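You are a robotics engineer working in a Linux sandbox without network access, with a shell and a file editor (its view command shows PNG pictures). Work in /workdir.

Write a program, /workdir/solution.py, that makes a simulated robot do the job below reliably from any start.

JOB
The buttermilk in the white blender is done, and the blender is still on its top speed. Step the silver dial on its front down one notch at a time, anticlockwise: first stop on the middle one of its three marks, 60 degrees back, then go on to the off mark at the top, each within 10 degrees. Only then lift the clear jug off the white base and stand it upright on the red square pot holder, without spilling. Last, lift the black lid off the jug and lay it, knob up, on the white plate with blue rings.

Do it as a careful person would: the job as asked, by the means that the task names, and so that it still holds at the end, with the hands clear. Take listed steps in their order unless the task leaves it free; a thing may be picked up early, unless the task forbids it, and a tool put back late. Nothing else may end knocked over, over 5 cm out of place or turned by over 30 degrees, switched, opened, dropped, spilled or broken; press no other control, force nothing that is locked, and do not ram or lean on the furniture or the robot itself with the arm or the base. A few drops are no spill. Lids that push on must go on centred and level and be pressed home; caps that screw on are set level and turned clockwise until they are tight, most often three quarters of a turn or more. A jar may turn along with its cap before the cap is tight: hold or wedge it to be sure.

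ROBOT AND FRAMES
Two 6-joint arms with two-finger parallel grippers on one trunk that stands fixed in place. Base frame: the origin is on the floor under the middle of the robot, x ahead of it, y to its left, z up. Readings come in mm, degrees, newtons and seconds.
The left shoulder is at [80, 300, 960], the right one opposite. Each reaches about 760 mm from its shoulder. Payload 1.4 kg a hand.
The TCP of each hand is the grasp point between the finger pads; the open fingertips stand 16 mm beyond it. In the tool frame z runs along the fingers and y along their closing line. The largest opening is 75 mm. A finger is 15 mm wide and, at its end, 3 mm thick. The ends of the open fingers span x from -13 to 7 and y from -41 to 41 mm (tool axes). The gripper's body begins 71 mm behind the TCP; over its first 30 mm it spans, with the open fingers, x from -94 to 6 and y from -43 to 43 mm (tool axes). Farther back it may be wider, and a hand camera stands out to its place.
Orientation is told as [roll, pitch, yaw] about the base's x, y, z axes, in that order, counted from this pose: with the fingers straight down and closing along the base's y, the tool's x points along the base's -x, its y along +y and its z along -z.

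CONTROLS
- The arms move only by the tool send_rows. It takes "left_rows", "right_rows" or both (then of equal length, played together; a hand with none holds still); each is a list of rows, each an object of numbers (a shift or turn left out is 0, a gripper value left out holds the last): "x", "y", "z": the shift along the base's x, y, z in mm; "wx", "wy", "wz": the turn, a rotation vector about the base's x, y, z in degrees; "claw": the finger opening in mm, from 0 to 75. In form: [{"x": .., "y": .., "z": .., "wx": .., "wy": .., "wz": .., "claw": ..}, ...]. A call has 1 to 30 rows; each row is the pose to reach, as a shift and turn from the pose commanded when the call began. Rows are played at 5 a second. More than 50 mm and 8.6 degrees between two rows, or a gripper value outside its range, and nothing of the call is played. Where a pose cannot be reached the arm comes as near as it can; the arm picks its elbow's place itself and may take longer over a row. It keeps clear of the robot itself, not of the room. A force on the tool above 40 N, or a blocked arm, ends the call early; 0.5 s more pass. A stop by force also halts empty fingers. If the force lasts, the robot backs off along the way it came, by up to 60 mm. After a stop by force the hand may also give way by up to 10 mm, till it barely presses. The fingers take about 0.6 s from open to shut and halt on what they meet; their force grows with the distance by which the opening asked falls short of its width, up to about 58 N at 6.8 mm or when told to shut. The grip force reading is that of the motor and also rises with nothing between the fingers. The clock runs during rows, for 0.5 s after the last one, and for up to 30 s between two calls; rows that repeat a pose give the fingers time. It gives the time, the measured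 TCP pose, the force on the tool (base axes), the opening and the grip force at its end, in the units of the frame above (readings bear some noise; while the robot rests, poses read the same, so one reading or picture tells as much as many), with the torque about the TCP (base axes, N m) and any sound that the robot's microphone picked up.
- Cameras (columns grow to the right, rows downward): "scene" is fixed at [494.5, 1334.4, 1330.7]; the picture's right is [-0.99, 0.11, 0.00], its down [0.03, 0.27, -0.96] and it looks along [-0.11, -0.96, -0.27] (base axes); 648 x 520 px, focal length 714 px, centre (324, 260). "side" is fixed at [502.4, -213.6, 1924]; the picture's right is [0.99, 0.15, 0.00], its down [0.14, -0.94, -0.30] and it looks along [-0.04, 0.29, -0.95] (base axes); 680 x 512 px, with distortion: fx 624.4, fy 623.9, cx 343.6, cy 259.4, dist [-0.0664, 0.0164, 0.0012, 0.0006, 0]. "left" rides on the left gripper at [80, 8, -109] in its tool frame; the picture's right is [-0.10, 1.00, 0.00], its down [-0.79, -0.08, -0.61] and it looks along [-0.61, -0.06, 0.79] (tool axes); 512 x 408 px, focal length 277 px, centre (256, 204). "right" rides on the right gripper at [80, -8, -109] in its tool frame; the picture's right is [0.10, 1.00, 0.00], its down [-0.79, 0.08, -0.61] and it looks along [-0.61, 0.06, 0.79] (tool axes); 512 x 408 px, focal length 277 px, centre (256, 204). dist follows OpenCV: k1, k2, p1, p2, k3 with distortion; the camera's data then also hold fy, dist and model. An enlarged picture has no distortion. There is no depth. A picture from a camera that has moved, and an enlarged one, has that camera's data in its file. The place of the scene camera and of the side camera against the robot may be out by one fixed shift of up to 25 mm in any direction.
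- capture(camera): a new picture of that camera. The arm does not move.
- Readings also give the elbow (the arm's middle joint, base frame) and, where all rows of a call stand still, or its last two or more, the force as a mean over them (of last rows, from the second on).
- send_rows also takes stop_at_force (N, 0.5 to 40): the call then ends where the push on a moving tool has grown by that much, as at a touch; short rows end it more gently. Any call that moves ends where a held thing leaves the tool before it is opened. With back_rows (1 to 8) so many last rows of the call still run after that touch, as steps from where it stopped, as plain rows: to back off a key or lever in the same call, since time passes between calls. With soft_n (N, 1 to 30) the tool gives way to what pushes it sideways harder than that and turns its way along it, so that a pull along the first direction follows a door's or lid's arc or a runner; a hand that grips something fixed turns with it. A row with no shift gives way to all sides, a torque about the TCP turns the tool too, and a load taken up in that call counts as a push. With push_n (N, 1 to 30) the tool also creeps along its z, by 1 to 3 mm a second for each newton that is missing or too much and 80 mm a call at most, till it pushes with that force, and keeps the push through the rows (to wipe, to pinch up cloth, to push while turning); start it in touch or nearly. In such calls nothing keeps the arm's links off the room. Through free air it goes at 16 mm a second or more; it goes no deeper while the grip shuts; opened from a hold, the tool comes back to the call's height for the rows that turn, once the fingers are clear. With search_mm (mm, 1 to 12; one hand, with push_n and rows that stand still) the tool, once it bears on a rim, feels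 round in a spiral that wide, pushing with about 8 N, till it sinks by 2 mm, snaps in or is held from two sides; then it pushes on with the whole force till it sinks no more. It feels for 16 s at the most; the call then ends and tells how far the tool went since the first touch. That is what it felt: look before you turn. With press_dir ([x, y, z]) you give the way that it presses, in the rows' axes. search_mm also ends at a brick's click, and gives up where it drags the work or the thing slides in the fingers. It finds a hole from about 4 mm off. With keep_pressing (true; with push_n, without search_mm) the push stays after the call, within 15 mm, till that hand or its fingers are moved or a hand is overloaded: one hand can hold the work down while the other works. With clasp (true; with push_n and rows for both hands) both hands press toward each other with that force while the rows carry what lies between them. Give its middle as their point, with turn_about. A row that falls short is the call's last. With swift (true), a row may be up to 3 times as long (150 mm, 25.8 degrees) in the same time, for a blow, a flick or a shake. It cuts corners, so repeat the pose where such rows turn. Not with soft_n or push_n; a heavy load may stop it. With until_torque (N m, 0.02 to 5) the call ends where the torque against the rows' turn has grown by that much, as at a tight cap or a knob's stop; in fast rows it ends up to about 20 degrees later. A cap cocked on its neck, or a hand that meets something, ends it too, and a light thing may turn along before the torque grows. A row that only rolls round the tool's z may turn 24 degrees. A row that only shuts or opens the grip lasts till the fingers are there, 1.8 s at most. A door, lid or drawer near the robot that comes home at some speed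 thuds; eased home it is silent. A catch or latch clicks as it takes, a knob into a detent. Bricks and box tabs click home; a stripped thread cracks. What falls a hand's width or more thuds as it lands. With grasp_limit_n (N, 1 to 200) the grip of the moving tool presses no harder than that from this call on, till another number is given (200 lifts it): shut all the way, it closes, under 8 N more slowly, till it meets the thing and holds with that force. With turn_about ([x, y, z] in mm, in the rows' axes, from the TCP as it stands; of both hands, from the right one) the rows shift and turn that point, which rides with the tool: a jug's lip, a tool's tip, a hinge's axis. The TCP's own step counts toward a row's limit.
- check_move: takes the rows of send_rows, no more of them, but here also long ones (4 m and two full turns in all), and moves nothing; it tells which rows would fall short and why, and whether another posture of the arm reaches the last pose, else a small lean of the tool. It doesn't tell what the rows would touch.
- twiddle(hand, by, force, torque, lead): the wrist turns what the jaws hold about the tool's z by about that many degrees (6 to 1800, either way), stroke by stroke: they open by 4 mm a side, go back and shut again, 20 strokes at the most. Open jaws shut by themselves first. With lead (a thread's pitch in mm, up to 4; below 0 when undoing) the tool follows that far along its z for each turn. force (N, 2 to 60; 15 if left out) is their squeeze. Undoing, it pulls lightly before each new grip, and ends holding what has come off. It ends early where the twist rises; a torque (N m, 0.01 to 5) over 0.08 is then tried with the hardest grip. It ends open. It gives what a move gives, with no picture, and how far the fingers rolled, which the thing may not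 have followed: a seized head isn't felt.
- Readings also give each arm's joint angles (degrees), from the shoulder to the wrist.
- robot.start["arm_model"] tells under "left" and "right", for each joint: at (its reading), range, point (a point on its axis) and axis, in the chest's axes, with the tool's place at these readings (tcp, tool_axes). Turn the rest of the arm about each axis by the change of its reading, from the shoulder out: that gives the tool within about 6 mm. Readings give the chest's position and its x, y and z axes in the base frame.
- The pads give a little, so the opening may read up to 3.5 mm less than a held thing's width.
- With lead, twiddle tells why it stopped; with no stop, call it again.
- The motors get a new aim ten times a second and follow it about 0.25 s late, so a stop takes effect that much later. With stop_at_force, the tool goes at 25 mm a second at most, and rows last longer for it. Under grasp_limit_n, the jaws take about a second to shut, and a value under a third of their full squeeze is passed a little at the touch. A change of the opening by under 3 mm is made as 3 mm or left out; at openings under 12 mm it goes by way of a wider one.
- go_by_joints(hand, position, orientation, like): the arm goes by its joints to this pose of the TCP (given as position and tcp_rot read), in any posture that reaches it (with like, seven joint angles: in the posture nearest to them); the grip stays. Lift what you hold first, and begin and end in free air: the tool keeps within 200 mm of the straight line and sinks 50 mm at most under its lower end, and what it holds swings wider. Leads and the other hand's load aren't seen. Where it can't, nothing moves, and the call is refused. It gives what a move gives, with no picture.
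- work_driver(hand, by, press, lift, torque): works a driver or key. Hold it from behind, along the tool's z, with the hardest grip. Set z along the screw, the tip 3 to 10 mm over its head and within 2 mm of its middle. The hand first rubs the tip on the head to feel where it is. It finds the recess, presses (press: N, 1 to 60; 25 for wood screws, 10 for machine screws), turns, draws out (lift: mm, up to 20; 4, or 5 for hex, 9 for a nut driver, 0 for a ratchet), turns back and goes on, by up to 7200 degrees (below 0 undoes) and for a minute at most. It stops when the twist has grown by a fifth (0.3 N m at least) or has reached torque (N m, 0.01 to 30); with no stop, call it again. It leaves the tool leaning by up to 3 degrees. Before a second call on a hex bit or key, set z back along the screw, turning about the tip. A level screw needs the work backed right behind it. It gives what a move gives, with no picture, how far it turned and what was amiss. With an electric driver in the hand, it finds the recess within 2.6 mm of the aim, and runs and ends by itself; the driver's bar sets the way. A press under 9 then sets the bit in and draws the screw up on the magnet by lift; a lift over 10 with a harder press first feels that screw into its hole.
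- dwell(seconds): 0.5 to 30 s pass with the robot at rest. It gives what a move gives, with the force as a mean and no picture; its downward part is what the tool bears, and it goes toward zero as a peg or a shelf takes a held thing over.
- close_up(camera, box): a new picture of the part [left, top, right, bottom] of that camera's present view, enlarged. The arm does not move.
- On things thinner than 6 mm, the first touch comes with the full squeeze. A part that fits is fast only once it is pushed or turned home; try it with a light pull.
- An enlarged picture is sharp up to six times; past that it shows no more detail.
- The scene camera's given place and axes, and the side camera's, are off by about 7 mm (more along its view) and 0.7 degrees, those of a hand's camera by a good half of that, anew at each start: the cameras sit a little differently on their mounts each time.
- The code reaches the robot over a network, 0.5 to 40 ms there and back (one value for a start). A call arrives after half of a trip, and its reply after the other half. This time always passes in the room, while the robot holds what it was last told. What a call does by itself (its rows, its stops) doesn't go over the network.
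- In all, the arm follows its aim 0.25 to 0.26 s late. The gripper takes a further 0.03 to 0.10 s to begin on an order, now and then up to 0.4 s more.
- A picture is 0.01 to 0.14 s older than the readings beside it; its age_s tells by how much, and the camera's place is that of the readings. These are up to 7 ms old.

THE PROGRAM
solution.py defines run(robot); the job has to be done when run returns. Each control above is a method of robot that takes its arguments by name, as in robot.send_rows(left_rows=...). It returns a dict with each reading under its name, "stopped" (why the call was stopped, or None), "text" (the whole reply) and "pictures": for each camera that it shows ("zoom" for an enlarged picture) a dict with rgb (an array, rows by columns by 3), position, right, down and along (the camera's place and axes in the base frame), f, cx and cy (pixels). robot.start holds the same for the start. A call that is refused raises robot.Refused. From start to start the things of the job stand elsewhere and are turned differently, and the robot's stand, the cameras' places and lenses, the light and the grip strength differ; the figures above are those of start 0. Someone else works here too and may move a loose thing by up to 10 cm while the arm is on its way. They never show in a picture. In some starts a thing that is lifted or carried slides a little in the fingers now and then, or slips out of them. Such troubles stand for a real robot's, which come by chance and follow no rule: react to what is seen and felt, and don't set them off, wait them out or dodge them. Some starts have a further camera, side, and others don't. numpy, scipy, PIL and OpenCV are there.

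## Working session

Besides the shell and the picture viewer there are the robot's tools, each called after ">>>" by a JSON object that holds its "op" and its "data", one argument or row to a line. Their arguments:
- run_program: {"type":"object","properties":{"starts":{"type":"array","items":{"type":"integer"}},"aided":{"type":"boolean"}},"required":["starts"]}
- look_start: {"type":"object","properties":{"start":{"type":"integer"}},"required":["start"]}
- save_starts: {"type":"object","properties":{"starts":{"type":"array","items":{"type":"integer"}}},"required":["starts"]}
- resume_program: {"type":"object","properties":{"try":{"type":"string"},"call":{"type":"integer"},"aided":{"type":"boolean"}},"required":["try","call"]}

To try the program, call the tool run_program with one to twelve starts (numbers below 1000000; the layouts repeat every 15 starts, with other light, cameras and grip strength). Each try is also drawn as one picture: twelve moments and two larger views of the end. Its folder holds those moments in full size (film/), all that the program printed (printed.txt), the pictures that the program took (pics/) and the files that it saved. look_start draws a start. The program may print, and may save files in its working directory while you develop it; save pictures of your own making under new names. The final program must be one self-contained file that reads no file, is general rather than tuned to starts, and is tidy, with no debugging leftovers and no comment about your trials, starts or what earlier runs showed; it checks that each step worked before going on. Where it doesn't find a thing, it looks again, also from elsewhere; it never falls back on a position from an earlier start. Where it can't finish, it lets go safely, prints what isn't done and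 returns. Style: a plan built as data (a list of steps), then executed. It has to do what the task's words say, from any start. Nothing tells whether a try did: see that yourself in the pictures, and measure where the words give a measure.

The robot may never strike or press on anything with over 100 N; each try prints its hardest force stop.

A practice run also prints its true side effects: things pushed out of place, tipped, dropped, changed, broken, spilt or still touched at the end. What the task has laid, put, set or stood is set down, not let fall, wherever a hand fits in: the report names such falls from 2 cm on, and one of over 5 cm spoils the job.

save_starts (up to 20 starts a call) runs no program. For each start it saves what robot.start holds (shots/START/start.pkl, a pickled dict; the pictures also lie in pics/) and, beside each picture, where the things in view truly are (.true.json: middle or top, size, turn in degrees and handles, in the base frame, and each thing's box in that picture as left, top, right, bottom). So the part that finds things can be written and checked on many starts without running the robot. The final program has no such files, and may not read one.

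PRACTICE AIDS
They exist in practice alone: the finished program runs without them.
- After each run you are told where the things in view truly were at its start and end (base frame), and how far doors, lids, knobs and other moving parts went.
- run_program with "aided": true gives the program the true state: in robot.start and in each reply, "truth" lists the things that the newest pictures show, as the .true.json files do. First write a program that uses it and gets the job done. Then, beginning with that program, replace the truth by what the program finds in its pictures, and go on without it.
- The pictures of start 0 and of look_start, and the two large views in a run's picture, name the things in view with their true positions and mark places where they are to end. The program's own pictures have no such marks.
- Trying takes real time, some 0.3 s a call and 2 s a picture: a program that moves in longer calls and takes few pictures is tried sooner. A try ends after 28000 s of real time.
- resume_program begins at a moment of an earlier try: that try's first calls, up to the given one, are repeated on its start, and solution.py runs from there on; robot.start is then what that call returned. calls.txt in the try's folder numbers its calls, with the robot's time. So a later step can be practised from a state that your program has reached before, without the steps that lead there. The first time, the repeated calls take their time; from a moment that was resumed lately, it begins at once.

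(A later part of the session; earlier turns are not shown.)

```bash
cd /workdir && ls && wc -l src/*.py && cat build.sh && cat src/a_head.py src/b_shapes.py
```

```text
acc.py
build.sh
bundle.py
cal.py
dv.py
e1.py
e10.py
e11.py
e12.py
e13.py
e14.py
e15.py
e16.py
e17.py
e2.py
e3.py
e4.py
e5.py
e6.py
e7.py
e8.py
e9.py
ed.py
exp.py
fv.py
ih.py
jl.py
ld.py
lib.py
m1.py
m10.py
m11.py
m12.py
m13.py
m14.py
m15.py
m16.py
m2.py
m3.py
m4.py
m5.py
m6.py
m7.py
m8.py
m9.py
mk.sh
mont.py
off.py
ov.py
pics
res.py
runs
sh.py
shots
solution.py
src
src_ctx4
src_ctx5
src_ctx6
start0
summ.py
sup.py
t1.py
t2.py
t3.py
t4.py
t5.py
t6.py
tl.py
v
x1.py
x2.py
x3.py
x4.py
x5.py
xb.sh
  112 src/a_head.py
  111 src/b_shapes.py
  177 src/c_vision.py
  160 src/d_arm.py
  573 src/e_job.py
   80 src/z_dev.py
 1213 total
#!/bin/bash
# ./build.sh [dev]
cd /workdir
python3 - "$1" <<'P'
import glob,sys
files=sorted(glob.glob('src/[a-y]*.py'))+(['src/z_dev.py'] if sys.argv[1]=='dev' else [])
open('solution.py','w').write('\n\n\n'.join(open(f).read().strip('\n') for f in files)+'\n')
P
python3 -c "import solution" && wc -l solution.py
"""Switch the blender off, stand its jug on the pot holder and lay the lid on the plate.

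Things are found by fitting their known outlines to the hand cameras' pictures. The arms are
soft and their readings are off by some degrees, so each grasp is aimed from close by, each
setting down is watched by the other hand's camera, and heights are found by touch.
Lengths are in mm and angles in degrees.
"""
from collections import namedtuple
from itertools import product

import cv2
import numpy as np
from scipy.ndimage import map_coordinates
from scipy.spatial.transform import Rotation

UP = np.array([0.0, 0.0, 1.0])
FINGERS_DOWN = np.diag([-1.0, 1.0, -1.0])


class Trouble(Exception):
    """A step could not be finished."""


def require(condition, complaint):
    if not condition:
        raise Trouble(complaint)


# ---------------------------------------------------------------- geometry

def unit(vector):
    return np.asarray(vector, float) / np.linalg.norm(vector)


def rotation(vector):
    return Rotation.from_rotvec(np.asarray(vector, float), degrees=True).as_matrix()


def rotation_vector(matrix):
    return Rotation.from_matrix(matrix).as_rotvec(degrees=True)


def yawed(angle):
    return rotation(UP * angle)


def heading(vector):
    return np.degrees(np.arctan2(vector[1], vector[0]))


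def level(vector):
    return np.array([vector[0], vector[1], 0.0])


def tool_turn(roll, pitch, yaw):
    return Rotation.from_euler("xyz", [roll, pitch, yaw], degrees=True).as_matrix() @ FINGERS_DOWN


def tool_angles(turn):
    return Rotation.from_matrix(turn @ FINGERS_DOWN.T).as_euler("xyz", degrees=True)


class Pose(namedtuple("Pose", "place turn")):
    """A frame: its origin and its rotation matrix."""

    def at(self, points):
        return np.asarray(points, float) @ self.turn.T + self.place

    def own(self, points):
        return (np.asarray(points, float) - self.place) @ self.turn

    def carrying(self, inner):
        """A pose given in this frame, in the terms of the outer one."""
        return Pose(self.at(inner.place), self.turn @ inner.turn)

    def seeing(self, outer):
        return Pose(self.own(outer.place), self.turn.T @ outer.turn)

    def moved(self, shift=(0, 0, 0), spin=(0, 0, 0)):
        return Pose(self.place + np.asarray(shift, float), rotation(spin) @ self.turn)

    def swung(self, pivot, spin):
        swing = rotation(spin)
        return Pose(pivot + swing @ (self.place - pivot), swing @ self.turn)

    def gap_to(self, other):
        return other.place - self.place, rotation_vector(other.turn @ self.turn.T)

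    def path_to(self, other, longest, widest):
        """Even steps to the other pose, none longer or turning wider than this."""
        shift, spin = self.gap_to(other)
        count = int(max(np.linalg.norm(shift) / longest, np.linalg.norm(spin) / widest)) + 1
        return [self.moved(shift * share, spin * share) for share in np.arange(1, count + 1) / count]


def upright(place, yaw=0.0):
    return Pose(np.asarray(place, float), yawed(yaw))


def lean_of(pose):
    """The rotation vector that takes the vertical to the pose's z axis."""
    across = np.cross(UP, pose.turn[:, 2])
    return across / np.sinc(np.arccos(min(1.0, pose.turn[2, 2])) / np.pi) * 180 / np.pi


def stood_up(pose, radius):
    """A leaning thing, tipped back over the lowest edge of its round foot."""
    lean = lean_of(pose)
    edge = pose.place + radius * np.cross(lean, pose.turn[:, 2]) / max(np.linalg.norm(lean), 1e-6)
    return pose.swung(edge, -lean)


# ---------------------------------------------------------------- shapes

LIGHT, WHITE, RED = 0, 1, 2

# A convex piece of a thing. sign: +1 where it is lighter (or redder) than what lies round it.
# kind: a "solid" hides other solids' edges, a "mark" lies on a surface, a "band" is the near
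# side of an upright cylinder. keep picks the outline points that count.
Part = namedtuple("Part", "points sign layer kind keep", defaults=(LIGHT, "solid", None))


def lathe(*profile):
    """Points of a body of revolution about z, from (radius, height) pairs."""
    angles = np.linspace(0, 2 * np.pi, 64, endpoint=False)
    return np.concatenate([np.c_[radius * np.cos(angles), radius * np.sin(angles), np.full(64, height)]
                           for radius, height in profile])


def rod(start, end, radius):
    ball = lathe(*((radius * np.cos(a), radius * np.sin(a)) for a in np.linspace(-1.3, 1.3, 7)))[::4]
    return np.r_[ball + start, ball + end]


def dark_band(radius, bottom, top, keep=None):
    return Part(np.array([[radius, 0, bottom], [radius, 0, top]], float), -1, kind="band", keep=keep)


def rounded_square(half, corner, height):
    ring = lathe((corner, height))
    return ring + (half - corner) * np.sign(ring) * [1, 1, 0]


def finger(side, opening, root):
    """A finger in the tool frame, from its tip back to root: (z, far edge's x, thickness)."""
    z, x, thickness = root
    corners = [(6.5, 0, 16), (-6.7, 0, 16), (6.5, 2.6, 16), (-6.7, 2.6, 16),
               (6.5, 0, z), (x, 0, z), (6.5, thickness, z)]
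    return (np.array(corners) + [0, opening / 2, 0]) * [1, side, 1]


def fingertips(opening):
    def near_tip(points):
        return (points[:, 2] > -10) | ((points[:, 2] > -30) & (np.abs(points[:, 1]) < opening / 2 + 0.5))
    return [Part(finger(side, opening, (-34, -40.8, 11.7)), -1, keep=near_tip) for side in (1, -1)]


GRIPPER_BODY = np.array(list(product((-60, 6), (-60, 60), (-66, -100))), float)
HAND_CORNERS = np.array([(0, -27, 16), (0, 27, 16), (0, -45, -70), (0, 45, -70), (95, -30, -110), (95, 15, -110)])
FINGER_CORNER = np.array([6.5, 0, 16])


class Lens:
    """A hand camera in its tool frame; error is how far it truly sits from its given place."""

    def __init__(self, picture, tool):
        self.place = tool.own(picture["position"])
        self.axes = np.array([picture["right"], picture["down"], picture["along"]]) @ tool.turn
        self.focal = picture["f"]
        self.centre = np.array([picture["cx"], picture["cy"]])
        self.size = np.array(picture["rgb"].shape[1::-1])
        self.error = np.zeros(3)

    def project(self, points):
        local = (points - self.place - self.error) @ self.axes.T
        return self.focal * local[..., :2] / np.maximum(local[..., 2:], 1.0) + self.centre

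    def mask(self, opening):
        mask = np.zeros(self.size[::-1], np.uint8)
        if opening is not None:
            for piece in [finger(side, opening, (-66, -63, 23)) for side in (1, -1)] + [GRIPPER_BODY]:
                cv2.fillConvexPoly(mask, cv2.convexHull(self.project(piece).astype(np.int32)), 1)
        return cv2.dilate(mask, np.ones((13, 13), np.uint8)) > 0


# Each thing's own frame stands on the middle of its foot. The blender's dial faces -x, and the
# jug's handle points to -y.
DIAL_AXIS = unit([1, 0, -0.06])
DIAL = Pose(np.array([-81.5, 0, 84.4]), np.array([np.cross([0, 1, 0], -DIAL_AXIS), [0, 1, 0], -DIAL_AXIS]).T)
BLADE_HEIGHT = 24
BASE_RADIUS, BASE_HEIGHT = 85, 150
DISC = [Part(DIAL.at(lathe((35.8, 0), (35.8, -5))), -1, kind="mark")]
BLENDER = DISC + [Part(lathe((85, 12), (84.4, 40), (81.8, 90), (77.4, 115), (61, 149)), 1, WHITE,
                       keep=lambda points: points[:, 2] < 143)]

HANDLE_LINE = [(0, -74, 77.5), (0, -99, 88.8), (0, -108, 102.5), (0, -108, 168), (0, -99, 178.3), (0, -78, 182)]
HANDLE_GRIP = np.array([0, -108, 116.0])
HANDLE = [Part(rod(start, end, 8.7), -1, keep=lambda points: points[:, 1] < -77)
          for start, end in zip(HANDLE_LINE, HANDLE_LINE[1:])]
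HANDLE_BEND = [part._replace(keep=lambda points: (points[:, 1] < -77) & (points[:, 2] < 145)) for part in HANDLE[:3]]
COLLAR = [dark_band(50, 0, 31.5)]
JUG = COLLAR + HANDLE
JUG_MASS_CENTRE = np.array([0, -8, 88.0])
LID_SEAT = 193

KNOB_FOOT = 28
CAP = Part(lathe((73.5, 13), (73.5, 22), (70.5, 25), (25, KNOB_FOOT)), -1)
KNOB = Part(lathe((25, KNOB_FOOT), (25, 36), (22, 39)), -1)
PLUG = Part(lathe((62, 0), (63, 12)), -1)
LID = [CAP, KNOB, dark_band(73.5, 13, 22, keep=lambda points: points[:, 2] > 21.9), dark_band(25, KNOB_FOOT, 36)]
# Over the plate only the lid's lower edge shows against white; on it, that edge is lost in shadow.
LID_FOOT = [CAP._replace(keep=lambda points: points[:, 2] < 21), PLUG]
LID_TOP = [CAP._replace(keep=lambda points: points[:, 2] > 21), KNOB]
# The hand that holds the jug sees its handle and, through the glass, its lid. The origin is the point gripped.
HELD_JUG = ([Part(part.points - HANDLE_GRIP, -1, keep=lambda points: points[:, 1] < 31) for part in HANDLE]
            + [Part(part.points - HANDLE_GRIP + LID_SEAT * UP, -1) for part in (CAP, PLUG)])

POT_HOLDER = [Part(np.r_[rounded_square(73, 34.5, 4), rounded_square(73, 34.5, 7)], 1, RED)]
POT_HOLDER_TOP = 11
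PLATE = [Part(lathe((130, 22.4), (130, 24)), 1, WHITE)]
PLATE_WELL = 4
```

```bash
cd /workdir && cat src/c_vision.py src/d_arm.py
```

```text
# ---------------------------------------------------------------- vision

Sighting = namedtuple("Sighting", "pose support")


class View:
    """A hand camera's picture, with the part that the hand's own gripper hides."""

    def __init__(self, picture, tool, lens, opening):
        self.eye = picture["position"] + tool.turn @ lens.error
        self.axes = np.array([picture["right"], picture["down"], picture["along"]])
        self.focal = picture["f"]
        self.centre = np.array([picture["cx"], picture["cy"]])
        self.tool, self.lens = tool, lens
        self.hidden = lens.mask(opening)
        rgb = cv2.GaussianBlur(picture["rgb"].astype(np.float32), (0, 0), 0.7)
        most, least = rgb.max(2), rgb.min(2)
        redness = (rgb[..., 0] - rgb[..., 1:].max(2)) / (rgb.sum(2) + 30)
        self.layers = np.stack([most + 1.5 * (most - least), least, 1000 * np.clip(redness - 0.04, 0, 0.1)])
        self.size = np.array(rgb.shape[1::-1])
        self.covered = np.zeros(rgb.shape[:2], np.uint8)

    def project(self, points):
        local = (points - self.eye) @ self.axes.T
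        return self.focal * local[..., :2] / np.maximum(local[..., 2:], 1.0) + self.centre

    def scale(self, point):
        """Pixels per mm at this point."""
        return self.focal / max((point - self.eye) @ self.axes[2], 40.0)

    def cover(self, points):
        """Leave out what lies behind the convex body with these corners."""
        cv2.fillConvexPoly(self.covered, cv2.convexHull(self.project(points).astype(np.int32)), 1)

    def shows(self, points):
        pixels = np.clip(self.project(points), 0, self.size - 1).astype(int)
        inside = ((pixels > 2) & (pixels < self.size - 3)).all(-1)
        whole = np.clip(self.lens.project(self.tool.own(points)), 0, self.lens.size - 1).astype(int)
        return inside & ~self.hidden[whole[..., 1], whole[..., 0]] & (self.covered[pixels[..., 1], pixels[..., 0]] == 0)

    def read(self, layer, pixels, order=1):
        layer = np.broadcast_to(layer, pixels.shape[:-1])
        return map_coordinates(self.layers, [layer, pixels[..., 1] - 0.5, pixels[..., 0] - 0.5],
                               order=order, mode="nearest")

    def contrast(self, edges, pixels, reach, order=1):
        """The step across each edge, the expected way round: plain, and relative to the light."""
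        inner, outer = pixels - edges.normals * reach, pixels + edges.normals * reach
        inside, outside = self.read(edges.layers, inner, order), self.read(edges.layers, outer, order)
        step = edges.signs * (inside - outside)
        return step, step / (np.abs(inside) + np.abs(outside) + 30)


Edges = namedtuple("Edges", "points normals layers signs")


def border(view, part, pose):
    """The corners of a part's outline, in order, in the thing's own frame."""
    if part.kind == "band":
        (radius, _, bottom), (_, _, top) = part.points
        eye = pose.own(view.eye)
        angles = np.radians(heading(eye)) + np.linspace(-1, 1, 21) * np.arccos(
            min(1.0, radius / np.hypot(*eye[:2])))
        arc = radius * np.c_[np.cos(angles), np.sin(angles), np.zeros(21)]
        return np.r_[arc + UP * bottom, arc[::-1] + UP * top]
    pixels = view.project(pose.at(part.points)).astype(np.float32)
    return part.points[cv2.convexHull(pixels, returnPoints=False)[:, 0]]


def outline(view, shape, pose, spacing):
    """Evenly spaced points on the shape's outline, with their outward normals in the picture."""
    borders = [border(view, part, pose) for part in shape]
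    polygons = [view.project(pose.at(corners)).astype(np.float32) for corners in borders]
    columns = []
    for part, corners, polygon in zip(shape, borders, polygons):
        sides = np.roll(corners, -1, 0) - corners
        lengths = np.linalg.norm(sides, axis=1) + 1e-6
        ends = np.cumsum(lengths)
        along = np.arange(spacing / 2, ends[-1], spacing)
        index = np.searchsorted(ends, along)
        points = corners[index] + sides[index] * (1 - (ends[index] - along) / lengths[index])[:, None]
        normals = (np.roll(polygon, -1, 0) - polygon)[index][:, ::-1] * [1, -1]
        normals /= np.linalg.norm(normals, axis=1, keepdims=True) + 1e-9
        normals *= np.sign(cv2.contourArea(polygon, oriented=True))
        keep = np.ones(len(points), bool) if part.keep is None else part.keep(points)
        beside = view.project(pose.at(points)) + normals
        for other, cover in zip(shape, polygons):
            if other is not part and other.kind == part.kind == "solid":
                keep &= np.array([cv2.pointPolygonTest(cover, tuple(p), False) < 0 for p in beside], bool)
        columns.append((points[keep], normals[keep], np.full(keep.sum(), part.layer),
                        np.full(keep.sum(), part.sign)))
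    return Edges(*map(np.concatenate, zip(*columns)))


def search(view, shape, pose, spread, step, count):
    """The best few places, within a box of this half size, for the outline to lie on edges."""
    edges = outline(view, shape, pose, 1.8 * step)
    shifts = np.array(list(product(*(np.arange(-(half // step), half // step + 1) * step for half in spread))))
    shifts = shifts @ pose.turn.T
    points = pose.at(edges.points) + shifts[:, None]
    shown = view.shows(points)
    _, strength = view.contrast(edges, view.project(points), 0.8 * step * view.scale(pose.place), 0)
    scores = (np.clip(strength / 0.2, -0.5, 1) * shown).sum(1) / (shown.sum(1) + 0.25 * len(edges.points) + 1)
    found = []
    for _ in range(count):
        best = np.argmax(scores)
        found.append(Sighting(pose.moved(shifts[best]), scores[best]))
        scores = np.where(np.linalg.norm(shifts - shifts[best], axis=1) > 2.9 * step, scores, -1)
    return found


def refine(view, shape, pose, prior, leeway, reach):
    """Pull the outline onto the nearest edges. leeway: how far shift and turn may leave the prior."""
    frame = np.kron(np.eye(2), prior.turn)
    stiffness = frame @ np.diag(np.maximum(leeway, 1e-3) ** -2.0) @ frame.T
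    support = 0.0
    for window in reach * np.linspace(1, 0.25, 14):
        scale = view.scale(pose.place)
        edges = outline(view, shape, pose, reach / 2)
        total = len(edges.points)
        edges = Edges(*(column[view.shows(pose.at(edges.points))] for column in edges))
        if len(edges.points) < 20:
            return Sighting(pose, 0.0)
        pixels = view.project(pose.at(edges.points))
        width = max(2.5, window * scale)
        offsets = np.linspace(-width, width, 41)
        probes = pixels + offsets[:, None, None] * edges.normals
        step, strength = np.mean([view.contrast(edges, probes, max(1.0, gap * scale))
                                  for gap in (0.4, 1.0, 2.0)], 0)
        best = np.argmax(step * np.exp(-0.4 * (offsets[:, None] / width) ** 2), 0)
        misses, strength = offsets[best], strength[best, np.arange(len(best))]
        weights = np.clip(strength / 0.15, 0, 1) ** 2 / (1 + (2.5 * misses / width) ** 2) ** 2
        weights *= 12 / len(misses) / max(0.5, 0.3 * scale) ** 2
        slopes = np.stack([((view.project(pose.moved(nudge[:3], nudge[3:]).at(edges.points)) - pixels)
                            * edges.normals).sum(1) for nudge in np.eye(6)], 1)
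        change = np.linalg.solve(slopes.T * weights @ slopes + stiffness,
                                 slopes.T * weights @ misses + stiffness @ np.r_[pose.gap_to(prior)])
        pose = pose.moved(change[:3], change[3:])
        found = (strength > 0.06) & (np.abs(misses) < max(1.5, 1.2 * scale))
        support = found.sum() / max(len(found), 0.45 * total)
    return Sighting(pose, support)


def surest(sightings):
    return max(sightings, key=lambda sighting: sighting.support, default=Sighting(None, 0.0))


def locate(view, shape, guesses, spread, sway, step=5.0):
    """The best fit near any of the guesses: within spread (mm) and about sway (degrees) of it."""
    tries = [(sighting, guess) for guess in guesses for sighting in search(view, shape, guess, spread, step, 3)]
    tries.sort(key=lambda entry: -entry[0].support)
    return surest(refine(view, shape, sighting.pose, guess, np.r_[spread, sway], 1.3 * step)
                  for sighting, guess in tries[:5])


def dial_angle(view, blender):
    """How far clockwise from the off mark the dial's blade points, and how plainly it shows."""
    def read(angles, along, across, height):
        turn = np.radians(angles)[:, None, None]
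        up = along * np.cos(turn) - across * np.sin(turn)
        right = along * np.sin(turn) + across * np.cos(turn)
        points = np.stack([up, -right, np.full(up.shape, height)], -1)
        return view.read(WHITE, view.project(blender.at(DIAL.at(points))))

    tilts = np.arange(-12, 12.1, 0.5)
    along, across = np.meshgrid(np.arange(24, 32.1, 0.5), np.arange(-3, 3.1, 0.5))
    ink = sum((read(tilts + mark, along, across, 0) * np.exp(-(across / 2.5) ** 2)).mean((1, 2))
              for mark in (0, 60, 120))
    angles = np.arange(-30, 150, 0.5)
    along, across = np.meshgrid(np.arange(-15, 15.1, 0.5), np.arange(-7, 7.1, 0.25))
    profiles = np.log(read(angles, along, across, BLADE_HEIGHT) + 20).mean(2)
    lines = (np.diff(profiles) ** 2).sum(1)
    best = np.argmax(lines)
    rivals = lines[np.abs((angles - angles[best] + 90) % 180 - 90) > 15]
    return angles[best] - tilts[np.argmax(ink)], lines[best] / rivals.max()


# ---------------------------------------------------------------- arms

JOINT_STIFFNESS = np.array([80, 80, 80, 10, 10, 10.0])  # N m per radian
USEFUL_ELBOW = (20, 162)
HELD_UP = 35  # a lag behind the aim that friction alone does not explain
WIDE_OPEN = 75


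class Chain:
    """An arm's six joints."""

    def __init__(self, model, chest):
        moving = np.linalg.norm(model["axis"], axis=1) > 0.5
        self.rest, self.limits, points, axes = (np.array(model[key], float)[moving]
                                                for key in ("at", "range", "point", "axis"))
        self.points, self.axes = chest.at(points), axes @ chest.turn.T
        turn = Rotation.from_matrix(chest.turn @ np.transpose(model["tool_axes"])).as_matrix()
        self.tool = Pose(chest.at(model["tcp"]), turn)

    def forward(self, angles):
        """The tool's pose, with a point and the direction of each joint's axis."""
        link, points, axes = upright((0, 0, 0)), [], []
        for point, axis, change in zip(self.points, self.axes, angles - self.rest):
            points.append(link.at(point))
            axes.append(link.turn @ unit(axis))
            link = link.swung(points[-1], axes[-1] * change)
        return Pose(link.at(self.tool.place), link.turn @ self.tool.turn), np.array(points), np.array(axes)

    def solve(self, goal):
        """The angles that come nearest to the goal, and by how much they miss it."""
        angles = self.rest
        for _ in range(40):
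            tool, points, axes = self.forward(angles)
            miss = np.r_[tool.gap_to(goal)] * [1, 1, 1, 3, 3, 3]
            if np.abs(miss).max() < 0.05:
                break
            slopes = np.c_[np.radians(np.cross(axes, tool.place - points)), 3 * axes]
            change = np.linalg.solve(slopes @ slopes.T + 0.05 * np.eye(6), slopes @ miss)
            angles = np.clip(angles + change * min(1, 20 / np.abs(change).max()), *self.limits.T)
        return angles, np.linalg.norm(miss)

    def margin(self, *goals):
        """The least room that any joint has left at these goals; below zero if out of reach."""
        def room(angles, miss):
            return min(*(angles - self.limits[:, 0]), *(self.limits[:, 1] - angles),
                       angles[2] - USEFUL_ELBOW[0], USEFUL_ELBOW[1] - angles[2]) - miss
        return min(room(*self.solve(goal)) for goal in goals)

    def braced(self, goal, mass_centre, weight):
        """The pose to command so that the soft joints, under this load, sag to the goal."""
        angles, _ = self.solve(goal)
        tool, points, axes = self.forward(angles)
        torques = np.cross(axes, tool.at(mass_centre) - points) @ UP * weight / 1000
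        return self.forward(angles + np.degrees(torques / JOINT_STIFFNESS))[0]


class Arm:
    """One arm with its gripper and camera. aim is the pose last commanded."""

    def __init__(self, robot, readings, side):
        self.robot, self.readings, self.side = robot, readings, side
        chest = Pose(np.array(readings["chest position"]), np.transpose(readings["chest axes"]))
        self.chain = Chain(readings["arm_model"][side], chest)
        self.shoulder = self.chain.points[1]
        self.aim = self.pose
        self.lens = Lens(readings["pictures"][side], self.pose)
        self.finger_pictures = [readings["pictures"][side]["rgb"]]

    @property
    def pose(self):
        return Pose(np.array(self.readings[self.side + "_position"], float),
                    tool_turn(*self.readings[self.side + "_tcp_rot"]))

    @property
    def opening(self):
        return self.readings[self.side + "_grip_width"]

    @property
    def gripping(self):
        return self.readings[self.side + "_finger_force"] > 5

    def order(self, control, aim, **arguments):
        try:
            reply = control(**arguments)
        except self.robot.Refused as refusal:
            raise Trouble(f"the {self.side} arm refused: {refusal}") from refusal
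        self.readings.update(reply)
        self.aim = self.pose if reply["stopped"] else aim
        if reply["stopped"]:
            raise Trouble(f"the {self.side} arm stopped: {reply['stopped']}")

    def play(self, aims, claw=None, **options):
        grip = {} if claw is None else {"claw": float(claw)}
        for first in range(0, len(aims), 30):
            part = aims[first:first + 30]
            rows = [dict(zip(("x", "y", "z", "wx", "wy", "wz"), np.r_[self.aim.gap_to(aim)].tolist()), **grip)
                    for aim in part]
            self.order(self.robot.send_rows, part[-1], **{self.side + "_rows": rows}, **options)

    def move(self, goal, claw=None, pace=35):
        self.play(self.aim.path_to(goal, pace, 7), claw)

    def reach(self, goal, stride=30):
        """Go to the goal in strides, each making up for what the soft joints have fallen short by."""
        for waypoint in self.pose.path_to(goal, stride, 15) + [goal] * 3:
            shift, spin = self.pose.gap_to(waypoint)
            if np.linalg.norm(shift) > 1.5 or np.linalg.norm(spin) > 0.8:
                self.move(self.aim.moved(shift, spin), pace=15)
            require(np.linalg.norm(self.aim.place - self.pose.place) < HELD_UP, f"the {self.side} hand is held up")

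    def leap(self, aim):
        """Go by the joints, which unlike rows bears any lag behind the aim."""
        self.order(self.robot.go_by_joints, aim, hand=self.side, position=aim.place.tolist(),
                   orientation=tool_angles(aim.turn).tolist(), like=self.readings[self.side + "_joint angles"])

    def wait(self, seconds):
        self.order(self.robot.dwell, self.aim, seconds=seconds)

    def grip(self, force, width, name):
        self.play([self.aim] * 2, 0, grasp_limit_n=force)
        require(abs(self.opening - width) < 5, f"the fingers missed the {name}")

    def release(self, claw):
        self.play([self.aim] * 3, claw)

    def back_off(self):
        self.move(self.aim.moved(-65 * self.aim.turn[:, 2]), pace=15)

    def facing(self, eye, point):
        """The tool's pose that puts its camera at eye, with the point in the part clear of the fingers."""
        sight = np.subtract(point, eye)
        pitch = np.degrees(np.arcsin(unit(sight)[2])) + 75
        turn = tool_turn(0, -pitch, heading(sight))
        return Pose(np.array(eye) - turn @ self.lens.place, turn)

    def look(self):
        picture = self.robot.capture(camera=self.side)["pictures"][self.side]
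        if self.opening > WIDE_OPEN - 0.5 and len(self.finger_pictures) < 4:
            self.calibrate(picture)
        return View(picture, self.pose, self.lens, self.opening)

    def calibrate(self, picture):
        """Find the camera's true place from the fingertips, the one thing dark in all pictures."""
        self.finger_pictures.append(picture["rgb"])
        self.lens.error = np.zeros(3)
        view = View({**picture, "rgb": np.max(self.finger_pictures, 0)}, self.pose, self.lens, None)
        fit = locate(view, fingertips(WIDE_OPEN), [self.pose], (10, 10, 10), (0, 0, 0), 2)
        if fit.support > 0.5:
            self.lens.error = -self.pose.own(fit.pose.place)

    def zoom(self, points, margin):
        """An enlarged view of these points and so many mm round them."""
        local = self.pose.own(np.vstack(points))
        pixels = self.lens.project(local)
        border = margin * self.lens.focal / np.linalg.norm(local - self.lens.place, axis=1, keepdims=True)
        low, high = (pixels - border).min(0), (pixels + border).max(0)
        half = self.lens.size / 2 * np.clip(((high - low) / self.lens.size).max(), 1 / 6, 0.99)
        middle = np.clip((low + high) / 2, half, self.lens.size - half)
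        reply = self.robot.close_up(camera=self.side, box=np.r_[middle - half, middle + half].astype(int).tolist())
        return View(reply["pictures"]["zoom"], self.pose, self.lens, self.opening)
```

```bash
cd /workdir && sed -n 1,330p src/e_job.py
```

```text
# ---------------------------------------------------------------- finding and watching

COUNTER = 800
SURE, LIKELY = 0.7, 0.55

# A thing on the counter, the hand that looks for it, and its lookouts as (eye, point looked at).
Landmark = namedtuple("Landmark", "name shape yaws sway least side lookouts")
THE_BLENDER = Landmark("blender", BLENDER, (0,), (5, 5, 10), SURE, "right", [
    ((270, -100, 1020), (620, -60, 900)), ((280, -250, 1060), (660, -120, 900)), ((280, -10, 1060), (660, 0, 900))])
THE_POT_HOLDER = Landmark("pot holder", POT_HOLDER, (0, 30, 60), (6, 6, 20), SURE, "left", [
    ((230, 370, 1070), (510, 110, 810)), ((240, 340, 1130), (520, -30, 810)), ((240, 380, 1130), (540, 260, 810))])
THE_PLATE = Landmark("plate", PLATE, (0,), (6, 6, 0), SURE, "right", [
    ((300, -160, 1100), (340, 350, 810)), ((280, -130, 1160), (440, 400, 810)), ((300, -130, 1160), (270, 400, 810))])
THE_FALLEN_LID = Landmark("lid", LID, (0,), (8, 8, 0), LIKELY, "left", [
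    ((220, 400, 1070), (370, 320, 810)), ((230, 370, 1070), (450, 190, 810)), ((230, 300, 1070), (440, 430, 810))])


class Astray(Trouble):
    """A thing is not, or no longer, where it should be."""


def scan(view, landmark):
    """The best fit of the landmark on all the counter that this view shows."""
    cells = np.array(list(product(range(250, 850, 100), range(-400, 601, 100), [COUNTER])), float)
    guesses = [upright(cell, yaw) for cell in cells[view.shows(cells + 30 * UP)] for yaw in landmark.yaws]
    return locate(view, landmark.shape, guesses, (56, 56, 56), landmark.sway, 8)


def search_for(arm, landmark):
    """Look from one lookout after another. Gives the landmark's pose and where it was seen from."""
    for eye, point in landmark.lookouts:
        arm.leap(arm.facing(eye, point))
        arm.wait(0.5)
        pose, support = scan(arm.look(), landmark)
        if support > landmark.least:
            return pose, eye
    raise Trouble(f"the {landmark.name} is nowhere to be seen")


def seek(arm, shape, guesses, sway, viewpoints, claw):
    """Look near the guesses from one viewpoint after another. Gives the pose, or None."""
    for viewpoint in viewpoints:
        arm.move(viewpoint, claw)
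        pose, support = locate(arm.look(), shape, guesses, (40, 40, 40), sway, 4)
        if support > LIKELY:
            return pose
    return None


def sight(view, name, shape, guess, spread, sway, step=4):
    """A closer fit of a thing that has been found before."""
    pose, support = locate(view, shape, [guess], spread, sway, step)
    require(support > LIKELY, f"the {name} is not where it was seen")
    return pose


class Watch:
    """A hand that keeps its camera on the landmark on which the other hand sets something down."""

    def __init__(self, arm, landmark):
        self.arm, self.landmark = arm, landmark
        self.find()

    def find(self):
        arm, landmark = self.arm, self.landmark
        self.pose, eye = search_for(arm, landmark)
        arm.leap(arm.facing(eye, self.pose.place + 25 * UP))
        arm.wait(0.5)
        self.pose = sight(arm.zoom(self.rim, 30), landmark.name, landmark.shape, self.pose, (24, 24, 24), landmark.sway)

    @property
    def rim(self):
        return self.pose.at(self.landmark.shape[0].points)

    @property
    def frame(self):
        """The landmark's place, with axes that are level as the landmark shows the counter to be."""
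        return Pose(self.pose.place, rotation(lean_of(self.pose)))

    def confirm(self, view):
        pose, support = locate(view, self.landmark.shape, [self.pose], (12, 12, 0), (0, 0, self.landmark.sway[2]), 4)
        if support < SURE:
            raise Astray(f"the {self.landmark.name} has been moved")
        self.pose = pose

    def spot(self, cargo, guesses, landed):
        """The cargo's pose against the landmark, near one of the guesses. None if it does not show."""
        def seated(guess):
            return Pose(level(guess.place) + UP * (cargo.seat + cargo.radius * np.hypot(*guess.turn[:2, 2])), guess.turn)
        shape, spread = (cargo.standing, (24, 24, 2)) if landed else (cargo.hanging, (40, 40, 40))
        guesses = [self.frame.carrying(seated(guess) if landed else guess) for guess in guesses]
        view = self.arm.zoom([*self.rim, *guesses[0].at(lathe((cargo.radius, 0), (cargo.radius, 35)))], 35)
        sway = 3 + len(guesses)
        pose, support = surest(locate(view, shape, [guess], spread, (sway, sway, 0), 4) for guess in guesses)
        body = lathe((cargo.radius + 6, -5), (cargo.radius + 21, 200))
        view.cover((pose if support > LIKELY else guesses[0]).at(body))
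        self.confirm(view)
        return self.frame.seeing(pose) if support > LIKELY else None


# ---------------------------------------------------------------- carrying

Cargo = namedtuple("Cargo", [
    "name",
    "hanging", "standing", "radius",  # what the watching hand sees of it
    "weight", "mass_centre",          # in N, and in its own frame
    "width", "claw",                  # of the part gripped, and the opening that lets it go
    "droop",                          # how far its load rolls the hand beyond the readings
    "pace", "lift",                   # the longest step of its carry, and the carry's height
    "seat",                           # its foot's height over the counter at the end
    "heights",                        # where its way down pauses for a look
    "touch"])                         # the lag that tells of its landing
THE_JUG = Cargo("jug", COLLAR, COLLAR, radius=50, weight=9.6, mass_centre=JUG_MASS_CENTRE, width=16, claw=38,
                droop=2, pace=25, lift=70, seat=POT_HOLDER_TOP, heights=(110, 45), touch=26)
THE_LID = Cargo("lid", LID_FOOT, LID_TOP, radius=70, weight=1.0, mass_centre=20 * UP, width=50, claw=WIDE_OPEN,
                droop=0, pace=200, lift=45, seat=PLATE_WELL, heights=(45, 25), touch=9)

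FULL_GRIP, HINGE_GRIP = 200, 10
RIGHTS_ITSELF = 15  # a lean from which the jug settles on its foot when it is let go


class Carry:
    """A thing in a hand. Places are those of its foot; swing is the hand's yaw since it gripped."""

    def __init__(self, arm, cargo, pose):
        arm.grip(FULL_GRIP, cargo.width, cargo.name)
        self.arm, self.cargo, self.pose = arm, cargo, pose
        self.grasp = arm.pose
        self.hang = self.stance = self.grasp.seeing(pose)  # in the tool frame: as it is, and stood upright
        self.foot = self.hang.place
        self.tilt = np.zeros(3)
        self.aim = upright(pose.place)
        self.lags = []

    @property
    def place(self):
        return self.arm.pose.at(self.foot)

    @property
    def lean(self):
        return self.aim.turn @ self.tilt

    @property
    def leaning(self):
        return np.linalg.norm(self.tilt) > RIGHTS_ITSELF

    @property
    def held(self):
        return self.arm.opening > self.cargo.width / 2

    @property
    def lag(self):
        """How far above its aim the thing hangs in free air."""
        return np.mean(self.lags) if self.lags else 0.0

    def tool_for(self, aim, droop=0.0):
        turn = aim.turn @ rotation(self.pose.turn[:, 0] * droop) @ self.grasp.turn
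        return Pose(aim.place - turn @ self.foot, turn)

    def move(self, tool):
        self.arm.move(tool)

    def inspect(self):
        """The lid hangs under the fingers, where it cannot lean."""

    def postures(self):
        """The poses that the thing may have."""
        return [upright(self.place)]

    def seen_as(self, pose):
        """Take in the other hand's sight of it. Gives its place in the terms of that sight."""
        return pose.place

    def bear(self, aim, share=1.0):
        """Aim the hand so that, with this share of the thing's weight on it, the thing is at aim."""
        tool = self.tool_for(aim, share * self.cargo.droop)
        self.move(self.arm.chain.braced(tool, self.hang.at(self.cargo.mass_centre), share * self.cargo.weight))
        self.aim = aim
        if abs(self.arm.opening - self.cargo.width) > 4:
            self.arm.wait(1)
        require(self.held, f"the {self.cargo.name} slipped out of the fingers")

    def go(self, place, swing=None):
        """Carry it in short steps. The arm's friction leaves it within a band about each aim."""
        goal = Pose(place - UP * self.lag, self.aim.turn if swing is None else yawed(swing))
        for aim in self.aim.path_to(goal, self.cargo.pace, 8):
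            self.bear(aim)
            if self.place[2] > self.pose.place[2] + 15:
                self.lags.append(self.place[2] - aim.place[2])

    def take_weight(self):
        for share in (0.45, 0.9):
            self.bear(self.aim, share)

    def rise(self):
        """Go up till the foot is well clear of where the thing stood."""
        top = self.pose.place[2] + self.cargo.lift
        self.go(level(self.aim.place) + UP * top)
        for _ in range(9):
            self.inspect()
            if self.place[2] > top - self.cargo.touch:
                return
            self.bear(self.aim.moved(20 * UP))
        raise Trouble(f"the {self.cargo.name} does not come up")

    def land(self):
        """Lower it till the hand no longer follows its aim."""
        for _ in range(24):
            self.bear(self.aim.moved(-UP * self.cargo.touch / 3))
            if self.place[2] - self.aim.place[2] > self.lag + self.cargo.touch:
                return
        raise Trouble(f"the {self.cargo.name} meets nothing to stand on")

    def let_go(self):
        """Hand over the weight and open. Gives the thing's pose."""
        for share in (0.5, 0.0):
            self.bear(Pose(self.place, self.aim.turn), share)
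        rest = Pose(self.place, self.aim.turn @ self.grasp.turn @ self.stance.turn)
        self.arm.release(self.cargo.claw)
        return rest


class JugCarry(Carry):
    """The jug hangs beside the fingers, and leans if it slips. foot is then where its foot will be
    once it is tipped back over its lowest edge."""

    def __init__(self, arm, pose):
        super().__init__(arm, THE_JUG, pose)
        self.looks = self.hang.carrying(upright(HANDLE_GRIP))

    def move(self, tool):
        self.arm.leap(tool)

    def inspect(self):
        """See whether the jug has slipped in the fingers, and if so roughly how it hangs now."""
        tool, view = self.arm.pose, self.arm.look()
        unchanged = locate(view, HELD_JUG, [tool.carrying(self.looks)], (4, 4, 4), (3, 3, 3), 4).support
        if unchanged > 0.5:
            return
        gripped = Pose(tool.at((0, 0, -10)), tool.turn @ self.grasp.turn.T @ self.pose.turn)
        guesses = [gripped.moved(spin=tool.turn[:, 1] * pitch).carrying(upright(-15 * UP, yaw))
                   for pitch in range(-40, 71, 10) for yaw in range(-90, 61, 15)]
        pose, support = locate(view, HELD_JUG, guesses, (15, 15, 25), (10, 10, 10))
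        if support > max(LIKELY, unchanged + 0.2):
            self.looks = tool.seeing(pose)
            self.rehang(pose.carrying(upright(-HANDLE_GRIP)))

    def rehang(self, pose):
        tool, before = self.arm.pose, self.place
        stood = stood_up(pose, self.cargo.radius)
        self.hang, self.foot = tool.seeing(pose), tool.own(stood.place)
        self.stance = Pose(stood.at(pose.own(tool.place)), tool.turn).seeing(stood)
        self.tilt = self.aim.turn.T @ lean_of(pose)
        self.aim = self.aim.moved(self.place - before)

    def hinged(self, spin):
        return self.arm.pose.carrying(self.hang).swung(self.arm.pose.place, spin)

    def relean(self, lean):
        self.rehang(self.hinged(-lean_of(self.hinged(np.zeros(3)))).swung(self.arm.pose.place, lean))

    def postures(self):
        if not self.tilt.any():
            return super().postures()
        return [self.hinged(self.arm.pose.turn[:, 1] * pitch) for pitch in (0, -10, 10, -20, 20)]

    def seen_as(self, pose):
        if not self.tilt.any():
            return super().seen_as(pose)
        self.relean(lean_of(pose))
        return stood_up(pose, self.cargo.radius).place

    def tip_back(self):
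        """With its edge on the ground, draw its handle over, the loosened fingers serving as a hinge."""
        angle = np.linalg.norm(self.lean)
        pressed = Pose(self.place - 10 * UP, self.aim.turn)
        self.bear(pressed, 0.3)
        self.arm.grip(HINGE_GRIP, self.cargo.width, "handle")
        for lean in np.linspace(self.lean, self.lean * 5 / angle, int(angle / 5) + 1)[1:]:
            self.relean(lean)
            self.bear(pressed, 0.3)
        self.arm.grip(FULL_GRIP, self.cargo.width, "handle")


# ---------------------------------------------------------------- the job

DIAL_TOLERANCE = 5
HANDLE_DEPTH = 25  # how far behind the TCP the handle is held, where the fingers are broad
ON_TARGET, WELL_ON = 18, 25  # how far from the middle a thing may be, in the hand and let go
ATTEMPTS = 4


class Job:
    """The steps. What a hand has found is kept in terms of that hand's own readings."""

    def __init__(self, robot):
        readings = dict(robot.start)
        self.arms = {side: Arm(robot, readings, side) for side in ("left", "right")}
        self.left, self.right = self.arms.values()
        self.blender = self.jug = self.lid = self.watch = self.carry = None
        self.target = None  # the watched landmark's place, for the hand that carries

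    def rest(self, *sides):
        for side in sides:
            arm = self.arms[side]
            arm.move(Pose(np.array([340, np.sign(arm.shoulder[1]) * 320, 1110]), tool_turn(0, -30, 0)), WIDE_OPEN)

    def find_blender(self):
        if self.blender is None:
            self.blender, _ = search_for(self.right, THE_BLENDER)

    # The dial

    def read_dial(self):
        view = self.right.zoom([self.blender.at(DIAL.place)], 62)
        self.blender = sight(view, "dial", DISC, self.blender, (24, 24, 24), (0, 0, 0))
        angle, clarity = dial_angle(view, self.blender)
        require(clarity > 2, "the dial cannot be read")
        return angle

    def dial_grasp(self, roll, distance=0):
        tool = Pose(self.blender.at(DIAL.at((4, 0, 21 + distance))), self.blender.turn @ tool_turn(0, -57, 0))
        return tool.swung(self.blender.at(DIAL.place), self.blender.turn @ DIAL_AXIS * roll)

    def turn_dial(self, mark):
        arm = self.right
        arm.move(self.dial_grasp(0, 75), 55)
        excess = np.clip(self.read_dial() - mark, -65, 65)
        if abs(excess) <= DIAL_TOLERANCE:
            return
```

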